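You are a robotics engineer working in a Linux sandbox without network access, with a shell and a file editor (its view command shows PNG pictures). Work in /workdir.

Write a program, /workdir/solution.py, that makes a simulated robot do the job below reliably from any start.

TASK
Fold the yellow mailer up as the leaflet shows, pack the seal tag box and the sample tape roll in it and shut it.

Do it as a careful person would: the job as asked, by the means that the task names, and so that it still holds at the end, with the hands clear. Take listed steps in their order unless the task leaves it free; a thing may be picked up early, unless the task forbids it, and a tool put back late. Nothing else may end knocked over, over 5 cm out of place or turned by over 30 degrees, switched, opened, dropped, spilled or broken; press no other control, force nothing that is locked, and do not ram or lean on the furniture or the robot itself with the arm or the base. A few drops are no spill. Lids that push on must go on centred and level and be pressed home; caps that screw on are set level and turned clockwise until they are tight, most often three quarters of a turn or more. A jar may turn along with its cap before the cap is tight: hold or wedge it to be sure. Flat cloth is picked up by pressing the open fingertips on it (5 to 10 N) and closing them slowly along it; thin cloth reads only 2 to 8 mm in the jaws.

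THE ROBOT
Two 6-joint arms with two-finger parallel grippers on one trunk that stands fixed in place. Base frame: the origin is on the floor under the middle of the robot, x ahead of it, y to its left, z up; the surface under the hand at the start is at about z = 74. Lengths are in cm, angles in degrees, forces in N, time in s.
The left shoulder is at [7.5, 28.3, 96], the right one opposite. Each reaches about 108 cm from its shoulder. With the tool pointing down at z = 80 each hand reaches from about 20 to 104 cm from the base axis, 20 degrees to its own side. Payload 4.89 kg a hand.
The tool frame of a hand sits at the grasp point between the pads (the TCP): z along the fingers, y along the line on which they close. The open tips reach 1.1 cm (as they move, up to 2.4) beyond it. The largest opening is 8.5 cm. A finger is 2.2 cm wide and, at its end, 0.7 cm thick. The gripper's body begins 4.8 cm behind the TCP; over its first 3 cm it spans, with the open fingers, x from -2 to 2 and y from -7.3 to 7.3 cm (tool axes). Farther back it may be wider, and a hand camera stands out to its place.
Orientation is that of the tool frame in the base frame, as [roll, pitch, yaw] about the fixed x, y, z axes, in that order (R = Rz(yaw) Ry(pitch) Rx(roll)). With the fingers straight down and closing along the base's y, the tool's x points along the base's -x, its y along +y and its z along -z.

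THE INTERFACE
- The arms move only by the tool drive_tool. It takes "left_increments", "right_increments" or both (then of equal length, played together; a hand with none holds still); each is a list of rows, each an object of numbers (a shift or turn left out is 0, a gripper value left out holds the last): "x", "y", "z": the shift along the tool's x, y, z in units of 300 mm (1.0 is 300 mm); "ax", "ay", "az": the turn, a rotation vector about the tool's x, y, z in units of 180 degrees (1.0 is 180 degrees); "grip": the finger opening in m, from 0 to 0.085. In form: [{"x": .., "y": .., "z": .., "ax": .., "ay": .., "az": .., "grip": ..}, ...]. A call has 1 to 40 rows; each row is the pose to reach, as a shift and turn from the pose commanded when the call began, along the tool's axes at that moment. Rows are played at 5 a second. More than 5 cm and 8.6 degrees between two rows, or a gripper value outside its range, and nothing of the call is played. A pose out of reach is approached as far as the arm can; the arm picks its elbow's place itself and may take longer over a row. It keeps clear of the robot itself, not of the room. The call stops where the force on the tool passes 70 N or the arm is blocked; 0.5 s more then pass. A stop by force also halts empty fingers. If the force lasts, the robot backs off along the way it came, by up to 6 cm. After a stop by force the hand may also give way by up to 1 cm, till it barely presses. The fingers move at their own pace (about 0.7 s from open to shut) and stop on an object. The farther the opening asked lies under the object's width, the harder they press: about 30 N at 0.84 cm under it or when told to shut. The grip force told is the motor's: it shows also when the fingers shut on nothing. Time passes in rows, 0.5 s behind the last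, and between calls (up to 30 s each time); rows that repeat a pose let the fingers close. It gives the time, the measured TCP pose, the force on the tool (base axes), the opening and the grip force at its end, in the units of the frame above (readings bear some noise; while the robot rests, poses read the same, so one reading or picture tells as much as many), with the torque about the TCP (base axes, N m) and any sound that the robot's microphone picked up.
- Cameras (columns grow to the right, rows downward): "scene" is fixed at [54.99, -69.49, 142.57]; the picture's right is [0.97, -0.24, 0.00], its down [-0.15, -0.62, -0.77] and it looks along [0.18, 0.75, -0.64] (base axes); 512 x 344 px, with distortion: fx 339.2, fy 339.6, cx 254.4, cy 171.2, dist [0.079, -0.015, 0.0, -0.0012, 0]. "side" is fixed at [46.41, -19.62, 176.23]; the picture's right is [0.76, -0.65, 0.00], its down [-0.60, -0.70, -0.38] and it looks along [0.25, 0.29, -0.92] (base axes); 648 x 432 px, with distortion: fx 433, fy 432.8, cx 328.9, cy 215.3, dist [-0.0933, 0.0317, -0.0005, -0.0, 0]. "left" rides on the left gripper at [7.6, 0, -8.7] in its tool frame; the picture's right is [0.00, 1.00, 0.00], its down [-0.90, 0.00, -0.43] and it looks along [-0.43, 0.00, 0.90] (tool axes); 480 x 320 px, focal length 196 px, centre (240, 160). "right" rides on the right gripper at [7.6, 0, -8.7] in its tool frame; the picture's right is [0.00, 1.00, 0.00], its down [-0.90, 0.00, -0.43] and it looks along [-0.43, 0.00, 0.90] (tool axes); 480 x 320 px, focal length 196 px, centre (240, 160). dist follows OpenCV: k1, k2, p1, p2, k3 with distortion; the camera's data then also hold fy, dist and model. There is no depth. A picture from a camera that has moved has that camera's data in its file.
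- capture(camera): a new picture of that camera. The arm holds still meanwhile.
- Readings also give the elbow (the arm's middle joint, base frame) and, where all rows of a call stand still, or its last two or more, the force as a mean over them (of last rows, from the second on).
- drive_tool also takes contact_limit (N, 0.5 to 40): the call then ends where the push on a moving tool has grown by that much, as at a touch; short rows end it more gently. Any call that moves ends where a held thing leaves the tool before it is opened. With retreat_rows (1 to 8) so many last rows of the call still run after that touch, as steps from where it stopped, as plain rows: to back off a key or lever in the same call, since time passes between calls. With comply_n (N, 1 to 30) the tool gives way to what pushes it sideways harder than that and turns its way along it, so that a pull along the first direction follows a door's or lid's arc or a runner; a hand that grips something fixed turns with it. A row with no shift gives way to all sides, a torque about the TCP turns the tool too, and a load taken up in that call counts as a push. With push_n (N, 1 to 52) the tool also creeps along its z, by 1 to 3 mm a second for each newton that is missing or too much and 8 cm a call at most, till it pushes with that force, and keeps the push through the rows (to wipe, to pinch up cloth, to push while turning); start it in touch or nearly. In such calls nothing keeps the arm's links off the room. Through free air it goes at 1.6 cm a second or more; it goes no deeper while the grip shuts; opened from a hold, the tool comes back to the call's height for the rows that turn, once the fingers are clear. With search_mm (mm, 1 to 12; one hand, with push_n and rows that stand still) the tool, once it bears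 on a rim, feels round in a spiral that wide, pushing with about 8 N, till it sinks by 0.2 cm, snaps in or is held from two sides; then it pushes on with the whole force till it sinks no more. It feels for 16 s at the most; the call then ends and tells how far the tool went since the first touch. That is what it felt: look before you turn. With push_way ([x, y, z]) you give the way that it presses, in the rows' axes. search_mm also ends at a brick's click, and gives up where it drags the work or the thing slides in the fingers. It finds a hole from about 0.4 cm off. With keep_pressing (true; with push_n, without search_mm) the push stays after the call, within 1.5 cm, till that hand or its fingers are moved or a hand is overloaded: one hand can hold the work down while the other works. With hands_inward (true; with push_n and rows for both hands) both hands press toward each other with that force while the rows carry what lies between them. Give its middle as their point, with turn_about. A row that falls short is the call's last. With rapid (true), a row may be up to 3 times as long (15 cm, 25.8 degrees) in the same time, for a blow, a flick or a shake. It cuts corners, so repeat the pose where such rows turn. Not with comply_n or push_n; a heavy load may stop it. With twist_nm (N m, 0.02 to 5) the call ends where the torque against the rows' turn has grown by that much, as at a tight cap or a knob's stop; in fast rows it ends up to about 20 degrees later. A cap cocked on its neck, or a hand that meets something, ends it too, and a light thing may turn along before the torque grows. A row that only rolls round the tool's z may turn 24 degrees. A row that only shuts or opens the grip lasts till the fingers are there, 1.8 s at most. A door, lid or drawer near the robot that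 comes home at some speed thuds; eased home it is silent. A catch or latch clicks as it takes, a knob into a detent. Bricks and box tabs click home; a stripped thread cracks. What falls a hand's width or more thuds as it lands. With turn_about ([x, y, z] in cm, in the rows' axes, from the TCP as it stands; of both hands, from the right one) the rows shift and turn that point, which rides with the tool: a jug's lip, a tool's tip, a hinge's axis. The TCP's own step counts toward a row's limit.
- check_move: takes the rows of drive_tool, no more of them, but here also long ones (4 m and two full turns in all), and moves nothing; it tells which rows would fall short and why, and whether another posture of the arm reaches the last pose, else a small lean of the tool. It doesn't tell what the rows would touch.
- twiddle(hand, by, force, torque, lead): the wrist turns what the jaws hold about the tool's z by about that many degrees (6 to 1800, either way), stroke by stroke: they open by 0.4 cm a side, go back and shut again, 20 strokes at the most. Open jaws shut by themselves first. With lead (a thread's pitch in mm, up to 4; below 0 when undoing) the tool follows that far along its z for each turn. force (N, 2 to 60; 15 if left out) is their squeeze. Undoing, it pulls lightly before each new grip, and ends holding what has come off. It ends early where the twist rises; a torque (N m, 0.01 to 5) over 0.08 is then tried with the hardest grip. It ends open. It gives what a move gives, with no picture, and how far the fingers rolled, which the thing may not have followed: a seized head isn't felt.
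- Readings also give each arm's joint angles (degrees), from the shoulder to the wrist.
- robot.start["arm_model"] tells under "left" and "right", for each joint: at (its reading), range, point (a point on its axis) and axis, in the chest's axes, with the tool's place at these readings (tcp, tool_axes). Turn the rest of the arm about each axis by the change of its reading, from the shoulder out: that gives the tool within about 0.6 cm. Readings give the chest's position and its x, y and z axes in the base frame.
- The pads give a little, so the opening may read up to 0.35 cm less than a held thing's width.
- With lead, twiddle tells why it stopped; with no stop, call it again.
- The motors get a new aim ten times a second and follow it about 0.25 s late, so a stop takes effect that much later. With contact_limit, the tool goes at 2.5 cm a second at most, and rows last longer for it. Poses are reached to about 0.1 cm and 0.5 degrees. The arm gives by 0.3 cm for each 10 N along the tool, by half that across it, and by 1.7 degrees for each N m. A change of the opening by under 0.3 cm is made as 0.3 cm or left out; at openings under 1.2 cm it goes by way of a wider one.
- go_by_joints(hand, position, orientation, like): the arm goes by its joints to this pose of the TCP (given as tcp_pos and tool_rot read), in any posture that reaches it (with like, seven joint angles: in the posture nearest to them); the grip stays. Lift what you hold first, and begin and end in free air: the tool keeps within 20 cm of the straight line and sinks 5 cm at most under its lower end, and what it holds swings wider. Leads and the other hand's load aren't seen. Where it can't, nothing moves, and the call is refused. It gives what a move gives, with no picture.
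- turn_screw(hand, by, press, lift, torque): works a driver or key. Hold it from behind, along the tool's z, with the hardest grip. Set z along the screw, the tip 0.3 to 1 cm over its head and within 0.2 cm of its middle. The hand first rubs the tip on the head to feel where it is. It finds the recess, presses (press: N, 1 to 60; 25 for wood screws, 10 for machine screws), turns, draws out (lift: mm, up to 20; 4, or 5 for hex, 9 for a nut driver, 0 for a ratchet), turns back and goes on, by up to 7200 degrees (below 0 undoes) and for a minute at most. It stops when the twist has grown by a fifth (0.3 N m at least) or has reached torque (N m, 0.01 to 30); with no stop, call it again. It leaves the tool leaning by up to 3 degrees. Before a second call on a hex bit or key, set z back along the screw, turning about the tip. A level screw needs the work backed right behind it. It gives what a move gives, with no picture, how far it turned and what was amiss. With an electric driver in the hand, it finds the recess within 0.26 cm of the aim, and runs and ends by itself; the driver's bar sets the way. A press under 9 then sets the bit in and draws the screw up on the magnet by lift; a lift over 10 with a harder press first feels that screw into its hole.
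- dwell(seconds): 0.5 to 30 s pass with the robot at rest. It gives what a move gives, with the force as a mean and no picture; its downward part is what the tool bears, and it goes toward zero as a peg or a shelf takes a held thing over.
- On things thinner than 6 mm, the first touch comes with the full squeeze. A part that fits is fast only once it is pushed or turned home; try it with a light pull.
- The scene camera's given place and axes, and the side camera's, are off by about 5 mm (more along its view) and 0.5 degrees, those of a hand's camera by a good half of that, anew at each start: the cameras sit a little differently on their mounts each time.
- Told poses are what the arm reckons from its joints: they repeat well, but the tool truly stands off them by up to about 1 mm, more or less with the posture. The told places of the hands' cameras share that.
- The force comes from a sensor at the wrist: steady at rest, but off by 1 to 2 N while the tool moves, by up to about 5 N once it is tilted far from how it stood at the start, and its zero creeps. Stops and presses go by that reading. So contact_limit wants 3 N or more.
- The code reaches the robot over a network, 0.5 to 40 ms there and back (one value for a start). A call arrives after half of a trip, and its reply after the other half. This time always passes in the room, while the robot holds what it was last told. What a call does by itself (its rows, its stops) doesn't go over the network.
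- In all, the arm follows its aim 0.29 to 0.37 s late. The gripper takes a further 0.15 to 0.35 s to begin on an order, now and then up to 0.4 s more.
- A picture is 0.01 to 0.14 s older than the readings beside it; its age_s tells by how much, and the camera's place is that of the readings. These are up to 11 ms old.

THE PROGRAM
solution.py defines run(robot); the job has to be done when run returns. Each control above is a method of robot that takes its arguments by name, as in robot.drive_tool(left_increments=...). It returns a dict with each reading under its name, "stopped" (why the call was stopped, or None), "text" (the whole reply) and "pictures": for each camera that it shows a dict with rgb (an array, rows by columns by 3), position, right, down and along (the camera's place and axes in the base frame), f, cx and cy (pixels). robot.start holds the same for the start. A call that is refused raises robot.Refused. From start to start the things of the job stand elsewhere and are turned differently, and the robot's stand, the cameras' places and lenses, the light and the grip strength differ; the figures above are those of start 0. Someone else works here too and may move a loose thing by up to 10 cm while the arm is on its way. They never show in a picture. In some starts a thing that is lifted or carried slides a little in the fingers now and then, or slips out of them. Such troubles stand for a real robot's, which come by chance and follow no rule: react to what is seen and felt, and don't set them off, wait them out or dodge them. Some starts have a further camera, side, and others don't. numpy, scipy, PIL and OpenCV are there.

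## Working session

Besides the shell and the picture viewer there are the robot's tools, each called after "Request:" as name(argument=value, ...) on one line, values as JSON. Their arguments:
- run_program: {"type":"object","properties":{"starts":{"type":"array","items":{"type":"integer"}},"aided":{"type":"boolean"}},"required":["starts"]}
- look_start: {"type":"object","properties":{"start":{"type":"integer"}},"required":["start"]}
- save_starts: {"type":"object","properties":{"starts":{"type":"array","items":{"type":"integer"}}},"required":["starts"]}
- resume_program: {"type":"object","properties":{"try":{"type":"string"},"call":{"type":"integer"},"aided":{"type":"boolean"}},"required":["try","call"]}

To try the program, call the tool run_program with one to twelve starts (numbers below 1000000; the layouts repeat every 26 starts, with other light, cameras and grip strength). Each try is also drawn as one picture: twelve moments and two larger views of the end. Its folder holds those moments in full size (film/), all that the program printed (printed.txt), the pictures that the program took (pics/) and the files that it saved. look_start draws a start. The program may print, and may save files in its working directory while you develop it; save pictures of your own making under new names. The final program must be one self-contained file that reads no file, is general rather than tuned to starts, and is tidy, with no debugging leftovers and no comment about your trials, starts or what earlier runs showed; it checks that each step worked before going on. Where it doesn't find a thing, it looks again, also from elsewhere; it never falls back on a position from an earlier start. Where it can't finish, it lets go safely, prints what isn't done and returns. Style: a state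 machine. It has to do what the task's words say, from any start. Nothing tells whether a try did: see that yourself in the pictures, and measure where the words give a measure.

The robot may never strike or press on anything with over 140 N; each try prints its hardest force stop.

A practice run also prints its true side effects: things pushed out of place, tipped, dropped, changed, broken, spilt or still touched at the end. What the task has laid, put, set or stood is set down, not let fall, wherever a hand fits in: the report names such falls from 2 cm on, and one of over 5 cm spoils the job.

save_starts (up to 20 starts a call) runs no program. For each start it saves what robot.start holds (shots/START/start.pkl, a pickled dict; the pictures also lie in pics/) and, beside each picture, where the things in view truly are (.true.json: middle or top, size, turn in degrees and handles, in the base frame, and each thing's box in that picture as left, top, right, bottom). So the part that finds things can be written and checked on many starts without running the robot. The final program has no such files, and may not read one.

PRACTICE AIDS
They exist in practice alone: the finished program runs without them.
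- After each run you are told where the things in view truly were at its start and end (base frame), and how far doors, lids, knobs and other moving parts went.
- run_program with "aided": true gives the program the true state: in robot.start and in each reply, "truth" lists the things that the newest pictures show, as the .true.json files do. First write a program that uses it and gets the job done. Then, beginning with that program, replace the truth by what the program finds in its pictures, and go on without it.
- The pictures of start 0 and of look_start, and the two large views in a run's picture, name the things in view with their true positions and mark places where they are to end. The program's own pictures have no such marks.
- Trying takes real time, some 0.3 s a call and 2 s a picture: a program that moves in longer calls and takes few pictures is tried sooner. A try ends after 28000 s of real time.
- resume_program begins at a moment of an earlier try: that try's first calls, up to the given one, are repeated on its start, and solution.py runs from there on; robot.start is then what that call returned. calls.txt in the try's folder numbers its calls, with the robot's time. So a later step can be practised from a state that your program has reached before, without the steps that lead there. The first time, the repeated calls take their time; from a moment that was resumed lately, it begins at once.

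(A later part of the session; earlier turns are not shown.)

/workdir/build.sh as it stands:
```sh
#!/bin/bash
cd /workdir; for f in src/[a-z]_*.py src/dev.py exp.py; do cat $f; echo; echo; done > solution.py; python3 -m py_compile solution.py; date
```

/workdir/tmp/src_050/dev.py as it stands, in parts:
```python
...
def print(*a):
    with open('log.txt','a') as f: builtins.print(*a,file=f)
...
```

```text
truly, parts that move: yellow mailer right inner wall turns from 90 (shut) to 0 (open) degrees: -0 at the start, -0 to 109.5 on the way, 89.9 at the end; yellow mailer right wall top turns from 90 (shut) to 0 (open) degrees: -0 at the start, -0 to 98.4 on the way, 89.4 at the end; yellow mailer right outer wall turns from 90 (shut) to 0 (open) degrees: -0 at the start, -0 to 90.4 on the way, 89.5 at the end; yellow mailer right back ear turns from 90 (shut) to 0 (open) degrees: 0 at the start, -59 to 152 on the way, 89.5 at the end; yellow mailer right lid wing turns from 90 (shut) to 0 (open) degrees: 0 at the start, 0 to 160.9 on the way, 89 at the end; yellow mailer right front ear turns from 90 (shut) to 0 (open) degrees: -0 at the start, -0 to 152 on the way, 89.4 at the end; yellow mailer left front ear turns from 90 (shut) to 0 (open) degrees: -0 at the start, -0 to 157 on the way, 89.4 at the end; yellow mailer back wall turns from 90 (shut) to 0 (open) degrees: -0 at the start, -0 to 156.9 on the way, 91.2 at the end
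The mailer is folded, packed and shut.

start 221: the program ran to its end; ended at 675 s after 274 calls; force stops 0; side effects: none; picture: runs/051_start221/film.png
truly, at the start (base frame, cm): yellow mailer middle [77.6, -13.7, 74.1], turned 15.0 degrees; seal tag box middle [71.1, 24.8, 74.8], turned 4.0 degrees; yellow mailer inside top [77.5, -13.3, 74.3], turned 15.0 degrees; sample tape roll middle [68.7, -35.5, 74.9], turned 179.0 degrees; yellow mailer left front ear middle [68.8, -24.4, 74.1], turned to -0.0 degrees (shut 90.0, open 0.0); yellow mailer left wall top middle [62.4, -17.8, 74.1], turned to -0.0 degrees (shut 90.0, open 0.0); yellow mailer left inner wall middle [59.2, -18.7, 74.1], turned to -0.0 degrees (shut 90.0, open 0.0); yellow mailer left outer wall middle [65.6, -17.0, 74.1], turned to -0.0 degrees (shut 90.0, open 0.0); yellow mailer front wall middle [79.7, -21.6, 74.1], turned to 0.0 degrees (shut 90.0, open 0.0); yellow mailer tuck flap middle [71.4, 9.4, 74.1], turned to -0.0 degrees (shut 90.0, open 0.0); yellow mailer left lid wing middle [63.3, -0.8, 74.1], turned to 0.0 degrees (shut 90.0, open 0.0); yellow mailer left back ear middle [64.6, -8.9, 74.1], turned to 0.0 degrees (shut 90.0, open 0.0); yellow mailer lid middle [73.4, 2.0, 74.1], turned to -0.0 degrees (shut 90.0, open 0.0); yellow mailer back wall middle [75.5, -5.8, 74.1], turned to -0.0 degrees (shut 90.0, open 0.0); yellow mailer right front ear middle [90.6, -18.6, 74.1], turned to -0.0 degrees (shut 90.0, open 0.0); yellow mailer right lid wing middle [83.4, 4.7, 74.1], turned to 0.0 degrees (shut 90.0, open 0.0)
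truly, at the end (base frame, cm): yellow mailer middle [66.9, 0.5, 74.1], turned -90.0 degrees; seal tag box middle [67.3, 5.3, 75.1], turned -4.0 degrees; yellow mailer inside top [67.3, 0.5, 74.3], turned -90.0 degrees; sample tape roll middle [67.0, -1.7, 75.2], turned 179.0 degrees; yellow mailer left wall top middle [66.8, 9.5, 80.2], turned to 90.7 degrees (shut 90.0, open 0.0); yellow mailer right wall top middle [66.9, -8.5, 80.2], turned to 90.6 degrees (shut 90.0, open 0.0); yellow mailer left outer wall middle [66.8, 9.8, 77.2], turned to 89.5 degrees (shut 90.0, open 0.0); yellow mailer right outer wall middle [66.9, -8.9, 77.2], turned to 89.5 degrees (shut 90.0, open 0.0); yellow mailer left back ear middle [69.6, 9.5, 77.0], turned to 89.5 degrees (shut 90.0, open 0.0); yellow mailer right back ear middle [69.8, -8.5, 77.0], turned to 89.5 degrees (shut 90.0, open 0.0); yellow mailer left lid wing middle [66.9, 8.7, 77.9], turned to 89.0 degrees (shut 90.0, open 0.0); yellow mailer right lid wing middle [67.0, -7.8, 77.8], turned to 89.0 degrees (shut 90.0, open 0.0); yellow mailer left inner wall middle [66.8, 9.1, 77.3], turned to 88.6 degrees (shut 90.0, open 0.0); yellow mailer right inner wall middle [66.9, -8.2, 77.3], turned to 88.7 degrees (shut 90.0, open 0.0); yellow mailer left front ear middle [63.9, 9.5, 77.1], turned to 89.4 degrees (shut 90.0, open 0.0); yellow mailer right front ear middle [64.0, -8.5, 77.1], turned to 89.4 degrees (shut 90.0, open 0.0)
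truly, parts that move: yellow mailer left front ear turns from 90 (shut) to 0 (open) degrees: -0 at the start, -0 to 157.1 on the way, 89.4 at the end; yellow mailer left wall top turns from 90 (shut) to 0 (open) degrees: -0 at the start, -0.2 to 98.1 on the way, 90.7 at the end; yellow mailer left inner wall turns from 90 (shut) to 0 (open) degrees: -0 at the start, -0 to 109.5 on the way, 88.6 at the end; yellow mailer left outer wall turns from 90 (shut) to 0 (open) degrees: -0 at the start, -0 to 90.4 on the way, 89.5 at the end; yellow mailer front wall turns from 90 (shut) to 0 (open) degrees: 0 at the start, 0 to 100.9 on the way, 89.2 at the end; yellow mailer tuck flap turns from 90 (shut) to 0 (open) degrees: -0 at the start, -0 to 111.1 on the way, 88.8 at the end; yellow mailer left lid wing turns from 90 (shut) to 0 (open) degrees: 0 at the start, 0 to 162.1 on the way, 89 at the end; yellow mailer left back ear turns from 90 (shut) to 0 (open) degrees: 0 at the start, -56.9 to 147 on the way, 89.5 at the end
The mailer is folded, packed and shut.
```

View /workdir/runs/051_start216/film.png

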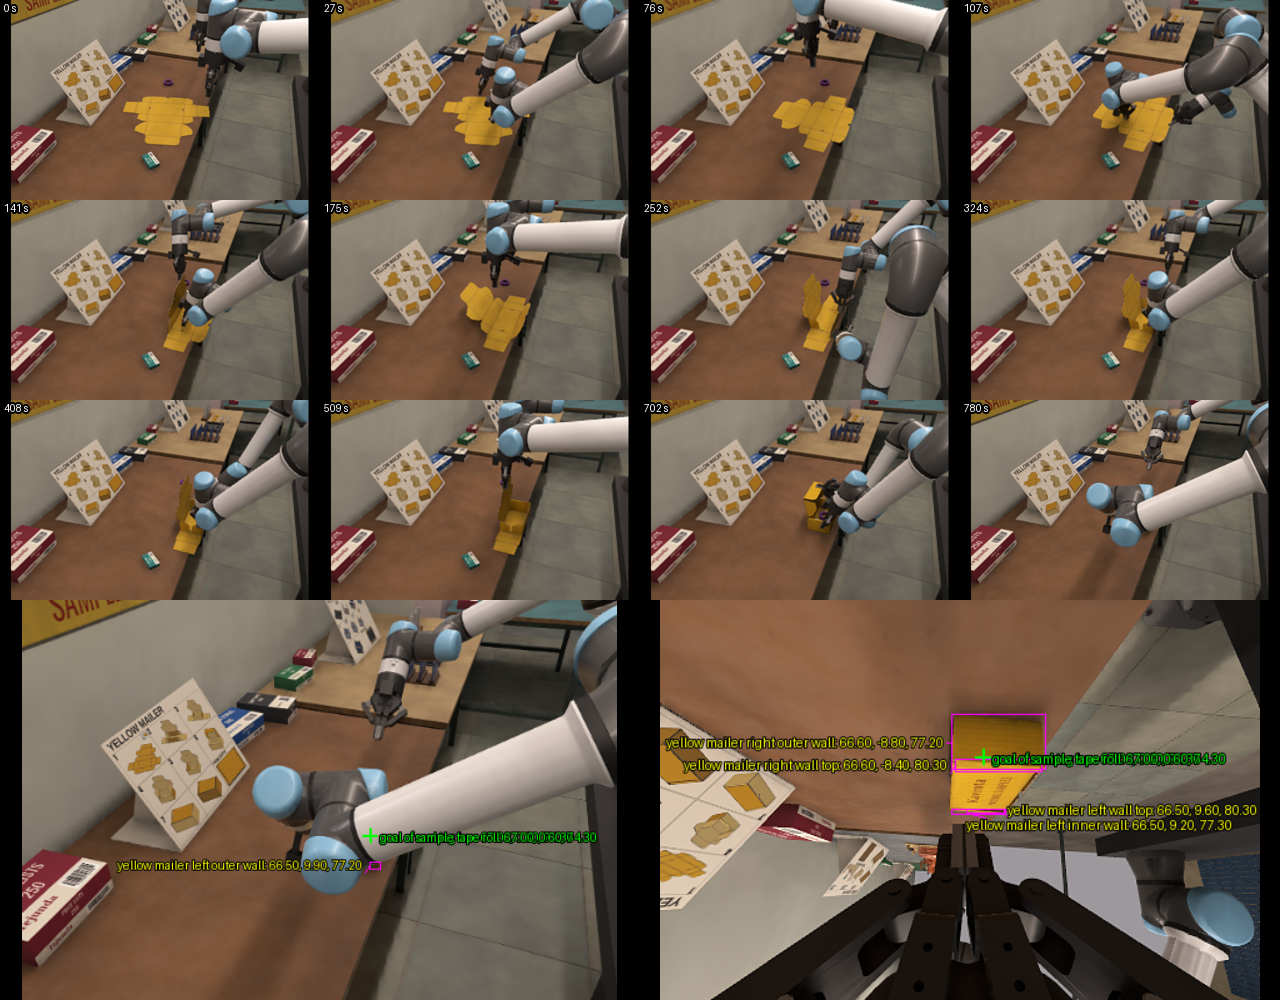

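```bash
cd /workdir && cp solution.py tmp/final_051.py && rm -rf tmp/src_051 && cp -r src tmp/src_051 && cat > tmp/pat.py <<'P'
import sys,glob
for d in sorted(sum((glob.glob('/workdir/runs/'+a) for a in sys.argv[1:]),[])):
    seq=[l.split()[3] for l in open(d+'/calls.txt') if len(l.split())>3]
    out=[];n=0
    for s in seq:
        if s=='capture':
            if n: out.append(' %d '%n); n=0
            out.append('c')
        else: n+=1
    print(d.split('/')[-1],''.join(out),n)
P
python3 tmp/pat.py '051_*'; cat runs/051_*/printed.txt | sort | uniq -c; ./build.sh
```

```text
051_start132  1 cc 1 c 8 cc 5 cc 5 cc 5 cc 1 cc 1 cc 1 cc 14 c 6 c 8 cc 12 cc 12 c 4 cc 12 c 4 cc 19 c 4 cc 15 c 4 cc 2 c 8 cc 6 cc 2 c 8 cc 10 cc 10 cc 12 cc 12 cc 9 cc 0
051_start211  1 cc 1 c 8 cc 5 cc 1 cc 1 cc 1 cc 14 c 6 c 8 cc 12 cc 12 c 4 cc 12 c 4 cc 19 c 4 cc 15 c 4 cc 2 c 8 cc 6 cc 2 c 8 cc 10 cc 10 cc 12 cc 12 cc 9 cc 0
051_start212  1 cc 1 c 8 cc 5 cc 5 cc 5 cc 5 cc 1 cc 1 cc 1 cc 14 c 6 c 8 cc 12 cc 12 c 4 cc 12 c 4 cc 19 c 4 cc 15 c 4 cc 2 c 8 cc 6 cc 2 c 8 cc 10 cc 10 cc 12 cc 13 cc 9 cc 0
051_start213  1 cc 1 c 8 c 8 cc 5 cc 5 cc 1 cc 1 cc 1 cc 14 c 6 c 8 cc 12 cc 12 c 4 cc 12 c 4 cc 22 c 4 cc 15 c 4 cc 2 c 8 cc 6 cc 2 c 8 cc 10 cc 10 cc 12 cc 12 cc 9 cc 0
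051_start214  1 cc 1 c 8 cc 5 cc 5 cc 1 cc 1 cc 1 cc 14 c 6 c 8 cc 12 cc 12 c 4 cc 12 c 4 cc 19 c 4 cc 15 c 4 cc 2 c 8 cc 6 cc 2 c 8 cc 10 cc 10 cc 12 cc 12 cc 9 cc 0
051_start215  1 cc 5 cc 5 cc 5 cc 5 cc 1 cc 1 cc 1 cc 14 c 6 c 8 cc 12 cc 12 c 4 cc 12 c 4 cc 19 c 4 cc 15 c 4 cc 2 c 8 cc 6 cc 2 c 6 cc 2 c 8 cc 10 cc 10 cc 12 cc 12 cc 9 cc 0
051_start216  1 cc 1 c 8 cc 5 cc 5 cc 5 cc 1 cc 1 cc 1 cc 14 c 6 c 8 cc 12 cc 12 c 4 cc 12 c 4 cc 28 c 4 cc 18 c 4 cc 15 c 4 cc 2 c 8 cc 6 cc 2 c 8 cc 10 cc 10 cc 12 cc 13 cc 9 cc 0
051_start217  1 cc 1 c 8 cc 5 cc 5 cc 1 cc 1 cc 1 cc 14 c 6 c 8 cc 12 cc 12 c 4 cc 12 c 4 cc 19 c 4 cc 15 c 4 cc 2 c 8 cc 6 cc 2 c 8 cc 10 cc 10 cc 12 cc 12 cc 9 cc 0
051_start218  1 cc 1 c 8 c 8 cc 5 cc 5 cc 5 cc 1 cc 1 cc 1 cc 14 c 6 c 8 cc 12 cc 12 c 4 cc 12 c 4 cc 19 c 4 cc 15 c 4 cc 2 c 8 cc 6 cc 2 c 8 cc 10 cc 10 cc 12 cc 12 cc 9 cc 0
051_start219  1 cc 5 cc 5 cc 5 cc 1 cc 1 cc 1 cc 14 c 6 c 8 cc 12 cc 12 c 4 cc 12 c 4 cc 19 c 4 cc 15 c 4 cc 2 c 8 cc 6 cc 2 c 8 cc 10 cc 10 cc 12 cc 12 cc 9 cc 0
051_start220  1 cc 5 cc 1 cc 1 cc 1 cc 14 c 6 c 8 cc 12 cc 12 c 4 cc 12 c 4 cc 19 c 4 cc 15 c 4 cc 2 c 8 cc 6 cc 2 c 8 cc 10 cc 10 cc 12 cc 12 cc 9 cc 0
051_start221  1 cc 1 c 8 cc 5 cc 5 cc 5 cc 1 cc 1 cc 1 cc 14 c 6 c 8 cc 12 cc 12 c 4 cc 12 c 4 cc 19 c 4 cc 15 c 4 cc 2 c 8 cc 6 cc 2 c 8 cc 10 cc 10 cc 12 cc 12 cc 9 cc 0
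     12 The mailer is folded, packed and shut.
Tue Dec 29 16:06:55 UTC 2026
```

Request:
run_program(starts=[216,213,211], aided=true)

```text
start 216: the program ran to its end; ended at 673 s after 328 calls; force stops 0; side effects: none; picture: runs/052_start216/film.png
truly, at the start (base frame, cm): yellow mailer middle [77.6, -4.8, 74.1], turned 15.0 degrees; seal tag box middle [71.7, 31.8, 74.8], turned -39.0 degrees; yellow mailer inside top [77.5, -4.5, 74.3], turned 15.0 degrees; sample tape roll middle [85.1, -30.2, 74.9], turned 134.0 degrees; yellow mailer left front ear middle [68.8, -15.5, 74.1], turned to -0.0 degrees (shut 90.0, open 0.0); yellow mailer left lid wing middle [63.5, 8.3, 74.1], turned to 0.0 degrees (shut 90.0, open 0.0); yellow mailer front wall middle [79.7, -12.8, 74.1], turned to 0.0 degrees (shut 90.0, open 0.0); yellow mailer tuck flap middle [71.6, 18.3, 74.1], turned to -0.0 degrees (shut 90.0, open 0.0); yellow mailer left wall top middle [62.4, -8.8, 74.1], turned to -0.0 degrees (shut 90.0, open 0.0); yellow mailer left inner wall middle [59.2, -9.6, 74.1], turned to -0.0 degrees (shut 90.0, open 0.0); yellow mailer left outer wall middle [65.6, -8.0, 74.1], turned to -0.0 degrees (shut 90.0, open 0.0); yellow mailer lid middle [73.6, 10.9, 74.1], turned to -0.0 degrees (shut 90.0, open 0.0); yellow mailer left back ear middle [64.7, 0.1, 74.1], turned to 0.0 degrees (shut 90.0, open 0.0); yellow mailer right front ear middle [90.6, -9.8, 74.1], turned to -0.0 degrees (shut 90.0, open 0.0); yellow mailer back wall middle [75.6, 3.1, 74.1], turned to -0.0 degrees (shut 90.0, open 0.0); yellow mailer right lid wing middle [83.7, 13.5, 74.1], turned to 0.0 degrees (shut 90.0, open 0.0)
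truly, at the end (base frame, cm): yellow mailer left wall top middle [66.8, 9.7, 80.2], turned to 91.0 degrees (shut 90.0, open 0.0); yellow mailer right wall top middle [66.9, -8.4, 80.3], turned to 88.6 degrees (shut 90.0, open 0.0); yellow mailer left outer wall middle [66.7, 10.0, 77.2], turned to 89.5 degrees (shut 90.0, open 0.0); yellow mailer right outer wall middle [66.9, -8.7, 77.2], turned to 89.5 degrees (shut 90.0, open 0.0); yellow mailer left inner wall middle [66.8, 9.3, 77.3], turned to 88.4 degrees (shut 90.0, open 0.0); yellow mailer right inner wall middle [66.9, -8.0, 77.3], turned to 90.8 degrees (shut 90.0, open 0.0); yellow mailer lid middle [66.9, 0.7, 80.0], turned to 91.2 degrees (shut 90.0, open 0.0); yellow mailer back wall middle [71.9, 0.7, 77.2], turned to 91.2 degrees (shut 90.0, open 0.0); yellow mailer tuck flap middle [61.9, 0.6, 77.1], turned to 88.4 degrees (shut 90.0, open 0.0); yellow mailer front wall middle [61.6, 0.6, 77.2], turned to 89.2 degrees (shut 90.0, open 0.0)
truly, parts that move: yellow mailer left front ear turns from 90 (shut) to 0 (open) degrees: -0 at the start, -0 to 157.1 on the way, 89.4 at the end; yellow mailer left lid wing turns from 90 (shut) to 0 (open) degrees: 0 at the start, 0 to 161.8 on the way, 89 at the end; yellow mailer front wall turns from 90 (shut) to 0 (open) degrees: 0 at the start, 0 to 100.1 on the way, 89.2 at the end; yellow mailer tuck flap turns from 90 (shut) to 0 (open) degrees: -0 at the start, -0 to 114.2 on the way, 88.4 at the end; yellow mailer left wall top turns from 90 (shut) to 0 (open) degrees: -0 at the start, -0.2 to 98.1 on the way, 91 at the end; yellow mailer left inner wall turns from 90 (shut) to 0 (open) degrees: -0 at the start, -0 to 109.6 on the way, 88.4 at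 the end; yellow mailer left outer wall turns from 90 (shut) to 0 (open) degrees: -0 at the start, -0 to 90.4 on the way, 89.5 at the end; yellow mailer lid turns from 90 (shut) to 0 (open) degrees: -0 at the start, -9.8 to 91.2 on the way, 91.2 at the end

start 213: the program ran to its end; ended at 697 s after 346 calls; force stops 0; side effects: none; picture: runs/052_start213/film.png
truly, at the start (base frame, cm): yellow mailer middle [77.2, -4.6, 74.1], turned -75.0 degrees; seal tag box middle [77.6, 25.3, 74.8], turned 12.0 degrees; yellow mailer inside top [77.6, -4.5, 74.3], turned -75.0 degrees; sample tape roll middle [71.8, -25.3, 74.9], turned 113.0 degrees; yellow mailer left inner wall middle [72.1, 13.8, 74.1], turned to -0.0 degrees (shut 90.0, open 0.0); yellow mailer right front ear middle [72.4, -17.5, 74.1], turned to -0.0 degrees (shut 90.0, open 0.0); yellow mailer left wall top middle [73.0, 10.7, 74.1], turned to -0.0 degrees (shut 90.0, open 0.0); yellow mailer front wall middle [69.3, -6.7, 74.1], turned to 0.0 degrees (shut 90.0, open 0.0); yellow mailer left outer wall middle [73.9, 7.4, 74.1], turned to -0.0 degrees (shut 90.0, open 0.0); yellow mailer left back ear middle [82.0, 8.4, 74.1], turned to 0.0 degrees (shut 90.0, open 0.0); yellow mailer right outer wall middle [80.5, -16.5, 74.1], turned to -0.0 degrees (shut 90.0, open 0.0); yellow mailer right wall top middle [81.3, -19.8, 74.1], turned to -0.0 degrees (shut 90.0, open 0.0); yellow mailer right inner wall middle [82.2, -23.0, 74.1], turned to -0.0 degrees (shut 90.0, open 0.0); yellow mailer left front ear middle [66.4, 4.2, 74.1], turned to -0.0 degrees (shut 90.0, open 0.0); yellow mailer left lid wing middle [90.1, 9.8, 74.1], turned to 0.0 degrees (shut 90.0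, open 0.0); yellow mailer right back ear middle [87.9, -13.3, 74.1], turned to 0.0 degrees (shut 90.0, open 0.0)
truly, at the end (base frame, cm): yellow mailer middle [66.1, 0.3, 74.1], turned -89.0 degrees; yellow mailer left wall top middle [66.0, 9.3, 80.3], turned to 88.6 degrees (shut 90.0, open 0.0); yellow mailer right wall top middle [66.1, -8.7, 80.3], turned to 89.0 degrees (shut 90.0, open 0.0); yellow mailer left outer wall middle [66.0, 9.7, 77.2], turned to 89.5 degrees (shut 90.0, open 0.0); yellow mailer right outer wall middle [66.1, -9.0, 77.2], turned to 89.5 degrees (shut 90.0, open 0.0); yellow mailer right lid wing middle [66.3, -7.9, 77.8], turned to 89.8 degrees (shut 90.0, open 0.0); yellow mailer left inner wall middle [66.0, 9.0, 77.3], turned to 90.7 degrees (shut 90.0, open 0.0); yellow mailer right inner wall middle [66.1, -8.3, 77.3], turned to 90.3 degrees (shut 90.0, open 0.0); yellow mailer lid middle [66.1, 0.3, 80.0], turned to 91.4 degrees (shut 90.0, open 0.0); yellow mailer back wall middle [71.1, 0.4, 77.2], turned to 91.2 degrees (shut 90.0, open 0.0); yellow mailer tuck flap middle [61.2, 0.3, 77.1], turned to 88.1 degrees (shut 90.0, open 0.0); yellow mailer front wall middle [60.9, 0.3, 77.2], turned to 89.2 degrees (shut 90.0, open 0.0)
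truly, parts that move: yellow mailer left inner wall turns from 90 (shut) to 0 (open) degrees: -0 at the start, -0 to 110.1 on the way, 90.7 at the end; yellow mailer right front ear turns from 90 (shut) to 0 (open) degrees: -0 at the start, -0 to 152.7 on the way, 89.4 at the end; yellow mailer left wall top turns from 90 (shut) to 0 (open) degrees: -0 at the start, -0.3 to 98.1 on the way, 88.6 at the end; yellow mailer front wall turns from 90 (shut) to 0 (open) degrees: 0 at the start, 0 to 99.2 on the way, 89.2 at the end; yellow mailer left outer wall turns from 90 (shut) to 0 (open) degrees: -0 at the start, -0 to 90.4 on the way, 89.5 at the end; yellow mailer left back ear turns from 90 (shut) to 0 (open) degrees: 0 at the start, -61.5 to 152.3 on the way, 89.5 at the end; yellow mailer right outer wall turns from 90 (shut) to 0 (open) degrees: -0 at the start, -0 to 90.4 on the way, 89.5 at the end; yellow mailer right wall top turns from 90 (shut) to 0 (open) degrees: -0 at the start, -0 to 97.9 on the way, 89 at the end

start 211: the program ran to its end; ended at 649 s after 326 calls; force stops 0; side effects: none; picture: runs/052_start211/film.png
truly, at the start (base frame, cm): yellow mailer middle [73.3, -8.9, 74.1], turned -78.0 degrees; seal tag box middle [73.0, 28.2, 74.8], turned -47.0 degrees; yellow mailer inside top [73.7, -8.8, 74.3], turned -78.0 degrees; sample tape roll middle [68.5, -37.7, 74.9], turned -151.0 degrees; yellow mailer left inner wall middle [69.4, 9.8, 74.1], turned to -0.0 degrees (shut 90.0, open 0.0); yellow mailer left wall top middle [70.1, 6.5, 74.1], turned to -0.0 degrees (shut 90.0, open 0.0); yellow mailer right inner wall middle [77.1, -27.6, 74.1], turned to -0.0 degrees (shut 90.0, open 0.0); yellow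 mailer left outer wall middle [70.8, 3.2, 74.1], turned to -0.0 degrees (shut 90.0, open 0.0); yellow mailer left front ear middle [63.1, 0.5, 74.1], turned to -0.0 degrees (shut 90.0, open 0.0); yellow mailer right wall top middle [76.4, -24.4, 74.1], turned to -0.0 degrees (shut 90.0, open 0.0); yellow mailer right front ear middle [67.6, -21.6, 74.1], turned to -0.0 degrees (shut 90.0, open 0.0); yellow mailer left back ear middle [78.9, 3.7, 74.1], turned to 0.0 degrees (shut 90.0, open 0.0); yellow mailer right outer wall middle [75.8, -21.1, 74.1], turned to -0.0 degrees (shut 90.0, open 0.0); yellow mailer left lid wing middle [87.1, 4.6, 74.1], turned to 0.0 degrees (shut 90.0, open 0.0); yellow mailer right back ear middle [83.4, -18.3, 74.1], turned to 0.0 degrees (shut 90.0, open 0.0); yellow mailer front wall middle [65.3, -10.6, 74.1], turned to 0.0 degrees (shut 90.0, open 0.0)
truly, at the end (base frame, cm): yellow mailer left wall top middle [66.1, 9.6, 80.2], turned to 91.2 degrees (shut 90.0, open 0.0); yellow mailer right wall top middle [66.3, -8.4, 80.2], turned to 90.9 degrees (shut 90.0, open 0.0); yellow mailer left outer wall middle [66.1, 9.9, 77.2], turned to 89.5 degrees (shut 90.0, open 0.0); yellow mailer right outer wall middle [66.3, -8.8, 77.2], turned to 89.5 degrees (shut 90.0, open 0.0); yellow mailer left lid wing middle [66.3, 8.8, 77.8], turned to 90.3 degrees (shut 90.0, open 0.0); yellow mailer right lid wing middle [66.4, -7.6, 77.8], turned to 89.9 degrees (shut 90.0, open 0.0); yellow mailer left inner wall middle [66.2, 9.2, 77.3], turned to 88.2 degrees (shut 90.0, open 0.0); yellow mailer right inner wall middle [66.3, -8.1, 77.3], turned to 88.4 degrees (shut 90.0, open 0.0); yellow mailer lid middle [66.2, 0.6, 80.0],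 turned to 91.4 degrees (shut 90.0, open 0.0); yellow mailer back wall middle [71.3, 0.6, 77.2], turned to 91.2 degrees (shut 90.0, open 0.0); yellow mailer front wall middle [61.0, 0.5, 77.2], turned to 89.2 degrees (shut 90.0, open 0.0)
truly, parts that move: yellow mailer left inner wall turns from 90 (shut) to 0 (open) degrees: -0 at the start, -0 to 108.9 on the way, 88.2 at the end; yellow mailer left wall top turns from 90 (shut) to 0 (open) degrees: -0 at the start, -0.3 to 98.1 on the way, 91.2 at the end; yellow mailer right inner wall turns from 90 (shut) to 0 (open) degrees: -0 at the start, -0 to 111.1 on the way, 88.4 at the end; yellow mailer left outer wall turns from 90 (shut) to 0 (open) degrees: -0 at the start, -0 to 90.4 on the way, 89.5 at the end; yellow mailer left front ear turns from 90 (shut) to 0 (open) degrees: -0 at the start, -0 to 157.7 on the way, 89.4 at the end; yellow mailer right wall top turns from 90 (shut) to 0 (open) degrees: -0 at the start, -0 to 94.6 on the way, 90.9 at the end; yellow mailer right front ear turns from 90 (shut) to 0 (open) degrees: -0 at the start, -0 to 151.9 on the way, 89.4 at the end; yellow mailer left back ear turns from 90 (shut) to 0 (open) degrees: 0 at the start, -59.1 to 147.5 on the way, 89.5 at the end
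```

```bash
cd /workdir && for s in 216 213 211; do echo "#### $s"; sed -n '/== roll_end 1/,$p' runs/052_start$s/log.txt | awk '/== roll_end 1/,/== roll_end -1/' | cut -c1-210; sed -n '/== roll_end -1/,$p' runs/052_start$s/log.txt | grep -E "^==|rwt|press" | sed -E 's/ (l|r)(be|fe|ow|lw)=[-0-9]+//g' | cut -c1-170; done
```

```text
#### 216
== roll_end 1 t=317 c=135
  pinched 0.27    L [ 1. -1. -1.] R [-0.  0. -1.]
  front upright d[ 0.05 -0.05] 0.1 bw=77 fw=91 rfe=83  L [-1.  1.  1.] R [-0.  1. -1.]
  back pushed d[ 0.05 -0.09] -0.4 t1 bw=93 lid=6  L [-1. -0.  0.] R [-0.  2. -1.]
  back free d[ 0.03 -0.06] -0.3 bw=88  L [-0.  1.  1.] R [-0.  1. -0.]
  lift d[-0. -0.] 0.0 bw=84 rbe=89 rfe=89 riw=4 row=89 rwt=5  L [-2.  1.  1.] R [ 1. -1. -0.]
  in d[-0. -0.] 0.0 riw=57 rwt=94  L [0. 2. 2.] R [-1. -3.  2.]
  pinch 1.0 27.4 d[-0.   -0.04] 0.0 riw=111 rwt=69  L [-2. -1.  4.] R [ 1.  1. -2.]
  down 1.57 d[-0.02 -0.08] 0.3 rwt=71  L [-1.  0.  0.] R [ 6. -3. 42.]
  pinch 1.0 29.8 d[-0.   -0.04] 0.0   L [-2. -1.  3.] R [1. 0. 1.]
   # heard: click
  down 1.26 d[-0.02 -0.08] 0.3 riw=93 rwt=88  L [-1.  1. -1.] R [ 6. -7. 44.]
  free d[ 0.02 -0.04] 0.0 bw=88 riw=89 rwt=90  L [-1.  0.  2.] R [-0. -0. -0.]
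*16 seen 0.97 lid=0 tuck=0 ro=90 (61.0 0.0 -89.8) d[ 0.01 -0.14] -0.3 bw=88 fw=91 lbe=80 lfe=86 rfe=90 riw=89 
*17 seen 0.96 lid=0 tuck=0 (61.0 -0.0 -90.2) d[-0.01 -0.11] 0.3 bw=89 lbe=80 lfe=86 rbe=89 rfe=89 riw=89 row=90 rwt=90 
== roll_end -1 t=400 c=176
== roll_end -1 t=400 c=176
*18 seen 0.97 lid=0 tuck=1 lo=90 (60.8 0.1 -90.3) d[-0.05  0.02] 0.1 bw=89 fw=90 liw=86 riw=90 rwt=90 
*19 seen 0.97 lid=0 tuck=0 (66.7 0.0 -89.7) d[ 0.03 -0.13] -0.0 liw=86 lwt=93 riw=90 rwt=89 
== pack  t=457 c=205
  packed d[ 0.04 -0.14] -0.1 rwt=89 stb[-2.07  0.11  1.1 ] str[30.34 18.23  0.9 ] L [ 0. -0. -1.] R [ 0.  0. -1.]
*21 seen 0.96 lid=0 tuck=0 (66.7 0.1 -89.7) d[ 0.06 -0.11] 0.3 liw=86 lwt=93 riw=90 rwt=89 
== make_room  t=482 c=222
*22 seen 0.96 lid=0 tuck=0 (66.7 0.6 -89.9) d[ 0.14 -0.1 ] -0.1 liw=86 lwt=93 riw=90 rwt=89 
== pack  t=495 c=233
*24 seen 0.96 lid=0 tuck=0 (66.7 0.5 -89.9) d[ 0.05 -0.11] -0.1 liw=86 lwt=93 riw=90 rwt=89 
== wing 1 t=521 c=250
*25 seen 0.96 lid=0 tuck=-2 rw=88 (66.8 0.5 -89.5) d[-0.04 -0.09] 0.1 lid=-2 liw=87 lwt=92 riw=90 rwt=89 
== wing -1 t=548 c=264
*26 seen 0.96 lid=0 tuck=-3 lw=88 (66.8 0.6 -89.8) d[ 0.03 -0.09] 0.1 lid=-1 liw=87 lwt=92 riw=91 rwt=88 
== tuck  t=577 c=278
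*27 seen 0.95 lid=-1 tuck=52 (66.9 0.7 -89.4) d[ 0.04 -0.17] 0.0 lid=-1 liw=88 lwt=91 riw=91 rwt=88 tf=54 
== lid  t=610 c=294
== press_home  t=635 c=305
  pressed d[ 0.01 -0.04] -0.0   L [-0.  1. -0.] R [0. 0. 0.]
*28 seen 0.97 lid=87 tuck=90 (66.9 0.5 -89.6) d[-0.16 -0.1 ] 0.2 liw=88 lwt=91 riw=91 rwt=88 
== seat_ends  t=646 c=314
  pressed d[-0.16 -0.07] 0.3   L [ 0. -1.  7.] R [-0.  0. -1.]
  pressed d[-0.15 -0.07] 0.0   L [-0.  1. -0.] R [ 0. -3.  6.]
*29 seen 0.97 lid=87 tuck=90 (66.9 0.6 -89.8) d[-0.07 -0.11] 0.4 liw=88 lwt=91 riw=91 rwt=89 
#### 213
== roll_end 1 t=348 c=158
  pinched 0.29    L [0. 2. 2.] R [ 0. -0.  0.]
  front upright d[ 0.03 -0.13] -0.3 fw=91 rfe=84  L [1. 1. 3.] R [ 0. -0.  0.]
  back pushed d[ 0.06 -0.11] -0.6 t2 bw=93 fw=93 lid=6  L [ 0. -1.  1.] R [-1.  2.  2.]
  back free d[ 0.01 -0.07] -0.2 fw=91 lid=1  L [-0.  0.  3.] R [-0. -1.  1.]
  lift d[-0.02  0.  ] -0.3 bw=88 rbe=89 rfe=89 riw=4 row=88 rwt=5  L [-1.  1.  4.] R [ 2. -0.  0.]
  in d[ 0.02 -0.02] -0.1 riw=53 rwt=98  L [1. 1. 4.] R [ 0. -3.  0.]
  pinch 1.0 30.2 d[ 0.   -0.16] -0.1 riw=110 rwt=70  L [-0. -2.  4.] R [ 1.  2. -4.]
   # heard: click
  down 1.34 d[-0.02 -0.16] -0.1 riw=90 rwt=90  L [-0. -2.  2.] R [ 6. -2. 39.]
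  free d[ 0.04 -0.08] -0.4   L [1. 0. 3.] R [ 1. -1. -0.]
*20 seen 0.97 lid=0 tuck=0 ro=90 (60.9 -0.1 -90.2) d[-0.03 -0.11] -0.1 bw=89 fw=91 lbe=83 lfe=84 rfe=90 riw=90 rwt=90 
*21 seen 0.96 lid=0 tuck=0 (60.8 -0.1 -90.2) d[-0.08 -0.04] 0.2 bw=89 lbe=83 lfe=84 rbe=89 rfe=89 riw=90 row=90 rwt=90 
== roll_end -1 t=421 c=194
== roll_end -1 t=421 c=194
*22 seen 0.96 lid=0 tuck=0 lo=90 (60.7 0.0 -89.6) d[-0.08  0.06] -0.2 bw=89 fw=90 liw=89 riw=90 rwt=90 
*23 seen 0.96 lid=0 tuck=-1 (66.6 -0.0 -89.6) d[-0.07 -0.12] 0.2 liw=89 lwt=90 riw=90 rwt=89 
== pack  t=477 c=223
*25 seen 0.96 lid=1 tuck=-1 (66.6 -0.0 -89.6) d[-0.08 -0.11] 0.2 liw=89 lwt=90 riw=90 rwt=89 
== make_room  t=502 c=240
*26 seen 0.96 lid=1 tuck=-2 (66.6 0.6 -89.8) d[-0.04 -0.14] -0.2 liw=89 lwt=90 riw=90 rwt=89 
== pack  t=516 c=251
*28 seen 0.96 lid=1 tuck=-1 (66.6 0.6 -89.8) d[-0.07 -0.13] -0.2 liw=89 lwt=90 riw=90 rwt=89 
== wing 1 t=540 c=268
*29 seen 0.96 lid=0 tuck=-2 rw=88 (66.7 0.3 -89.7) d[-0.07 -0.13] 0.0 lid=-2 liw=91 lwt=88 riw=90 rwt=89 
== wing -1 t=571 c=282
*30 seen 0.96 lid=0 tuck=-2 lw=88 (66.6 0.4 -89.5) d[-0.04 -0.09] -0.2 lid=-2 liw=91 lwt=88 riw=91 rwt=88 
== tuck  t=599 c=296
*31 seen 0.95 lid=-1 tuck=52 (66.5 0.2 -89.4) d[-0.07 -0.12] 0.1 lid=-1 liw=92 lwt=88 riw=91 rwt=88 tf=54 
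== lid  t=632 c=312
== press_home  t=658 c=323
  pressed d[-0.11 -0.46] -0.0   L [-0.  0.  1.] R [ 1. -1.  1.]
*32 seen 0.96 lid=86 tuck=90 (66.2 0.3 -89.1) d[ 0.03 -0.1 ] -0.6 liw=92 lwt=88 riw=91 rwt=88 
== seat_ends  t=669 c=332
  pressed d[ 0.01 -0.1 ] -0.4   L [-0. -1.  8.] R [ 0. -1.  0.]
  pressed d[-0.   -0.11] -0.5   L [-0.  1.  1.] R [ 0. -2.  7.]
*33 seen 0.96 lid=86 tuck=90 (66.1 0.3 -89.7) d[ 0.01 -0.04] -0.0 liw=91 lwt=89 riw=90 rwt=89 
#### 211
== roll_end 1 t=298 c=133
  pinched 0.27    L [2. 1. 3.] R [ 1. -0.  0.]
  front upright d[ 0.04 -0.05] -0.2 bw=78 fw=91 rfe=83  L [ 0. -0.  1.] R [ 1. -0.  0.]
  back pushed d[ 0.01 -0.11] 0.0 t1 bw=93 fw=93 lid=6  L [-1. -1.  2.] R [ 1.  2. -0.]
  back free d[-0.02 -0.11] 0.0 bw=91 fw=91 lid=1  L [0. 1. 3.] R [ 1. -0.  0.]
  lift d[-0.06  0.  ] 0.3 bw=87 rbe=89 rfe=89 riw=4 row=89 rwt=5  L [0. 0. 4.] R [ 2. -1.  0.]
  in d[-0.02 -0.02] -0.1 riw=65 rwt=87  L [2. 1. 3.] R [ 0. -2.  2.]
  pinch 1.0 19.9 d[ 0.   -0.06] -0.1 riw=111 row=90 rwt=69  L [ 1. -3.  4.] R [ 1.  1. -1.]
  down 1.45 d[-0.04 -0.08] 0.3 riw=109 rwt=71  L [ 1. -1.  1.] R [ 5. -4. 41.]
  pinch 0.9 19.7 d[-0.02 -0.06] -0.1 riw=111 rwt=69  L [ 1. -1.  3.] R [ 1. -0.  0.]
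   # heard: click
  down 1.12 d[-0.06 -0.08] 0.3 riw=86 rwt=94  L [ 1. -2.  2.] R [ 2. -4. 41.]
  free d[-0.02 -0.06] -0.1   L [ 0. -0.  2.] R [ 0. -1.  0.]
*16 seen 0.97 lid=0 tuck=0 ro=90 (60.9 -0.0 -89.7) d[-0.02 -0.12] -0.2 bw=89 fw=91 lbe=81 lfe=86 rfe=90 riw=86 
*17 seen 0.96 lid=0 tuck=1 (60.9 -0.0 -89.5) d[-0.04 -0.06] 0.3 bw=89 lbe=81 lfe=86 rbe=89 rfe=89 riw=86 row=90 rwt=93 
== roll_end -1 t=381 c=174
== roll_end -1 t=381 c=174
*18 seen 0.96 lid=0 tuck=2 lo=90 (60.7 0.1 -90.0) d[0.03 0.07] 0.2 bw=89 fw=90 liw=86 riw=87 rwt=93 
*19 seen 0.97 lid=0 tuck=0 (66.7 -0.0 -89.7) d[-0.04 -0.12] 0.0 liw=86 lwt=93 riw=87 rwt=92 
== pack  t=436 c=203
*21 seen 0.96 lid=0 tuck=0 (66.7 0.0 -89.7) d[-0.02 -0.07] -0.3 liw=86 lwt=93 riw=87 rwt=92 
== make_room  t=461 c=220
*22 seen 0.97 lid=0 tuck=0 (66.7 0.6 -90.0) d[ 0.04 -0.1 ] -0.0 liw=86 lwt=93 riw=87 rwt=92 
== pack  t=474 c=231
*24 seen 0.96 lid=0 tuck=0 (66.7 0.6 -90.0) d[-0.01 -0.1 ] -0.0 liw=86 lwt=93 riw=87 rwt=92 
== wing 1 t=499 c=248
*25 seen 0.96 lid=-1 tuck=-1 rw=88 (66.7 0.5 -89.8) d[-0.03 -0.09] 0.1 lid=-2 liw=87 lwt=92 riw=87 rwt=92 
== wing -1 t=526 c=262
*26 seen 0.96 lid=0 tuck=-2 lw=88 (66.7 0.7 -89.8) d[ 0.02 -0.07] 0.1 lid=-1 liw=87 lwt=92 riw=88 rwt=91 
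== tuck  t=553 c=276
*27 seen 0.96 lid=-1 tuck=52 (66.7 0.6 -89.4) d[-0.04 -0.1 ] 0.0 lid=-1 liw=88 lwt=91 riw=88 rwt=91 tf=54 
== lid  t=586 c=292
== press_home  t=611 c=303
  pressed d[ 0.06 -0.47] -0.0   L [0. 0. 0.] R [ 0. -0.  0.]
*28 seen 0.97 lid=87 tuck=90 (66.3 0.6 -89.6) d[ 0.   -0.12] 0.2 lid=91 liw=88 lwt=91 riw=88 rwt=91 
== seat_ends  t=622 c=312
  pressed d[-0.   -0.09] 0.3   L [-1. -1.  8.] R [ 0. -0.  0.]
  pressed d[ 0.01 -0.09] 0.0   L [0. 0. 0.] R [ 1. -2.  7.]
*29 seen 0.97 lid=87 tuck=90 (66.3 0.5 -89.2) d[-0.04 -0.06] -0.2 lid=91 liw=88 lwt=91 riw=88 rwt=91 
```

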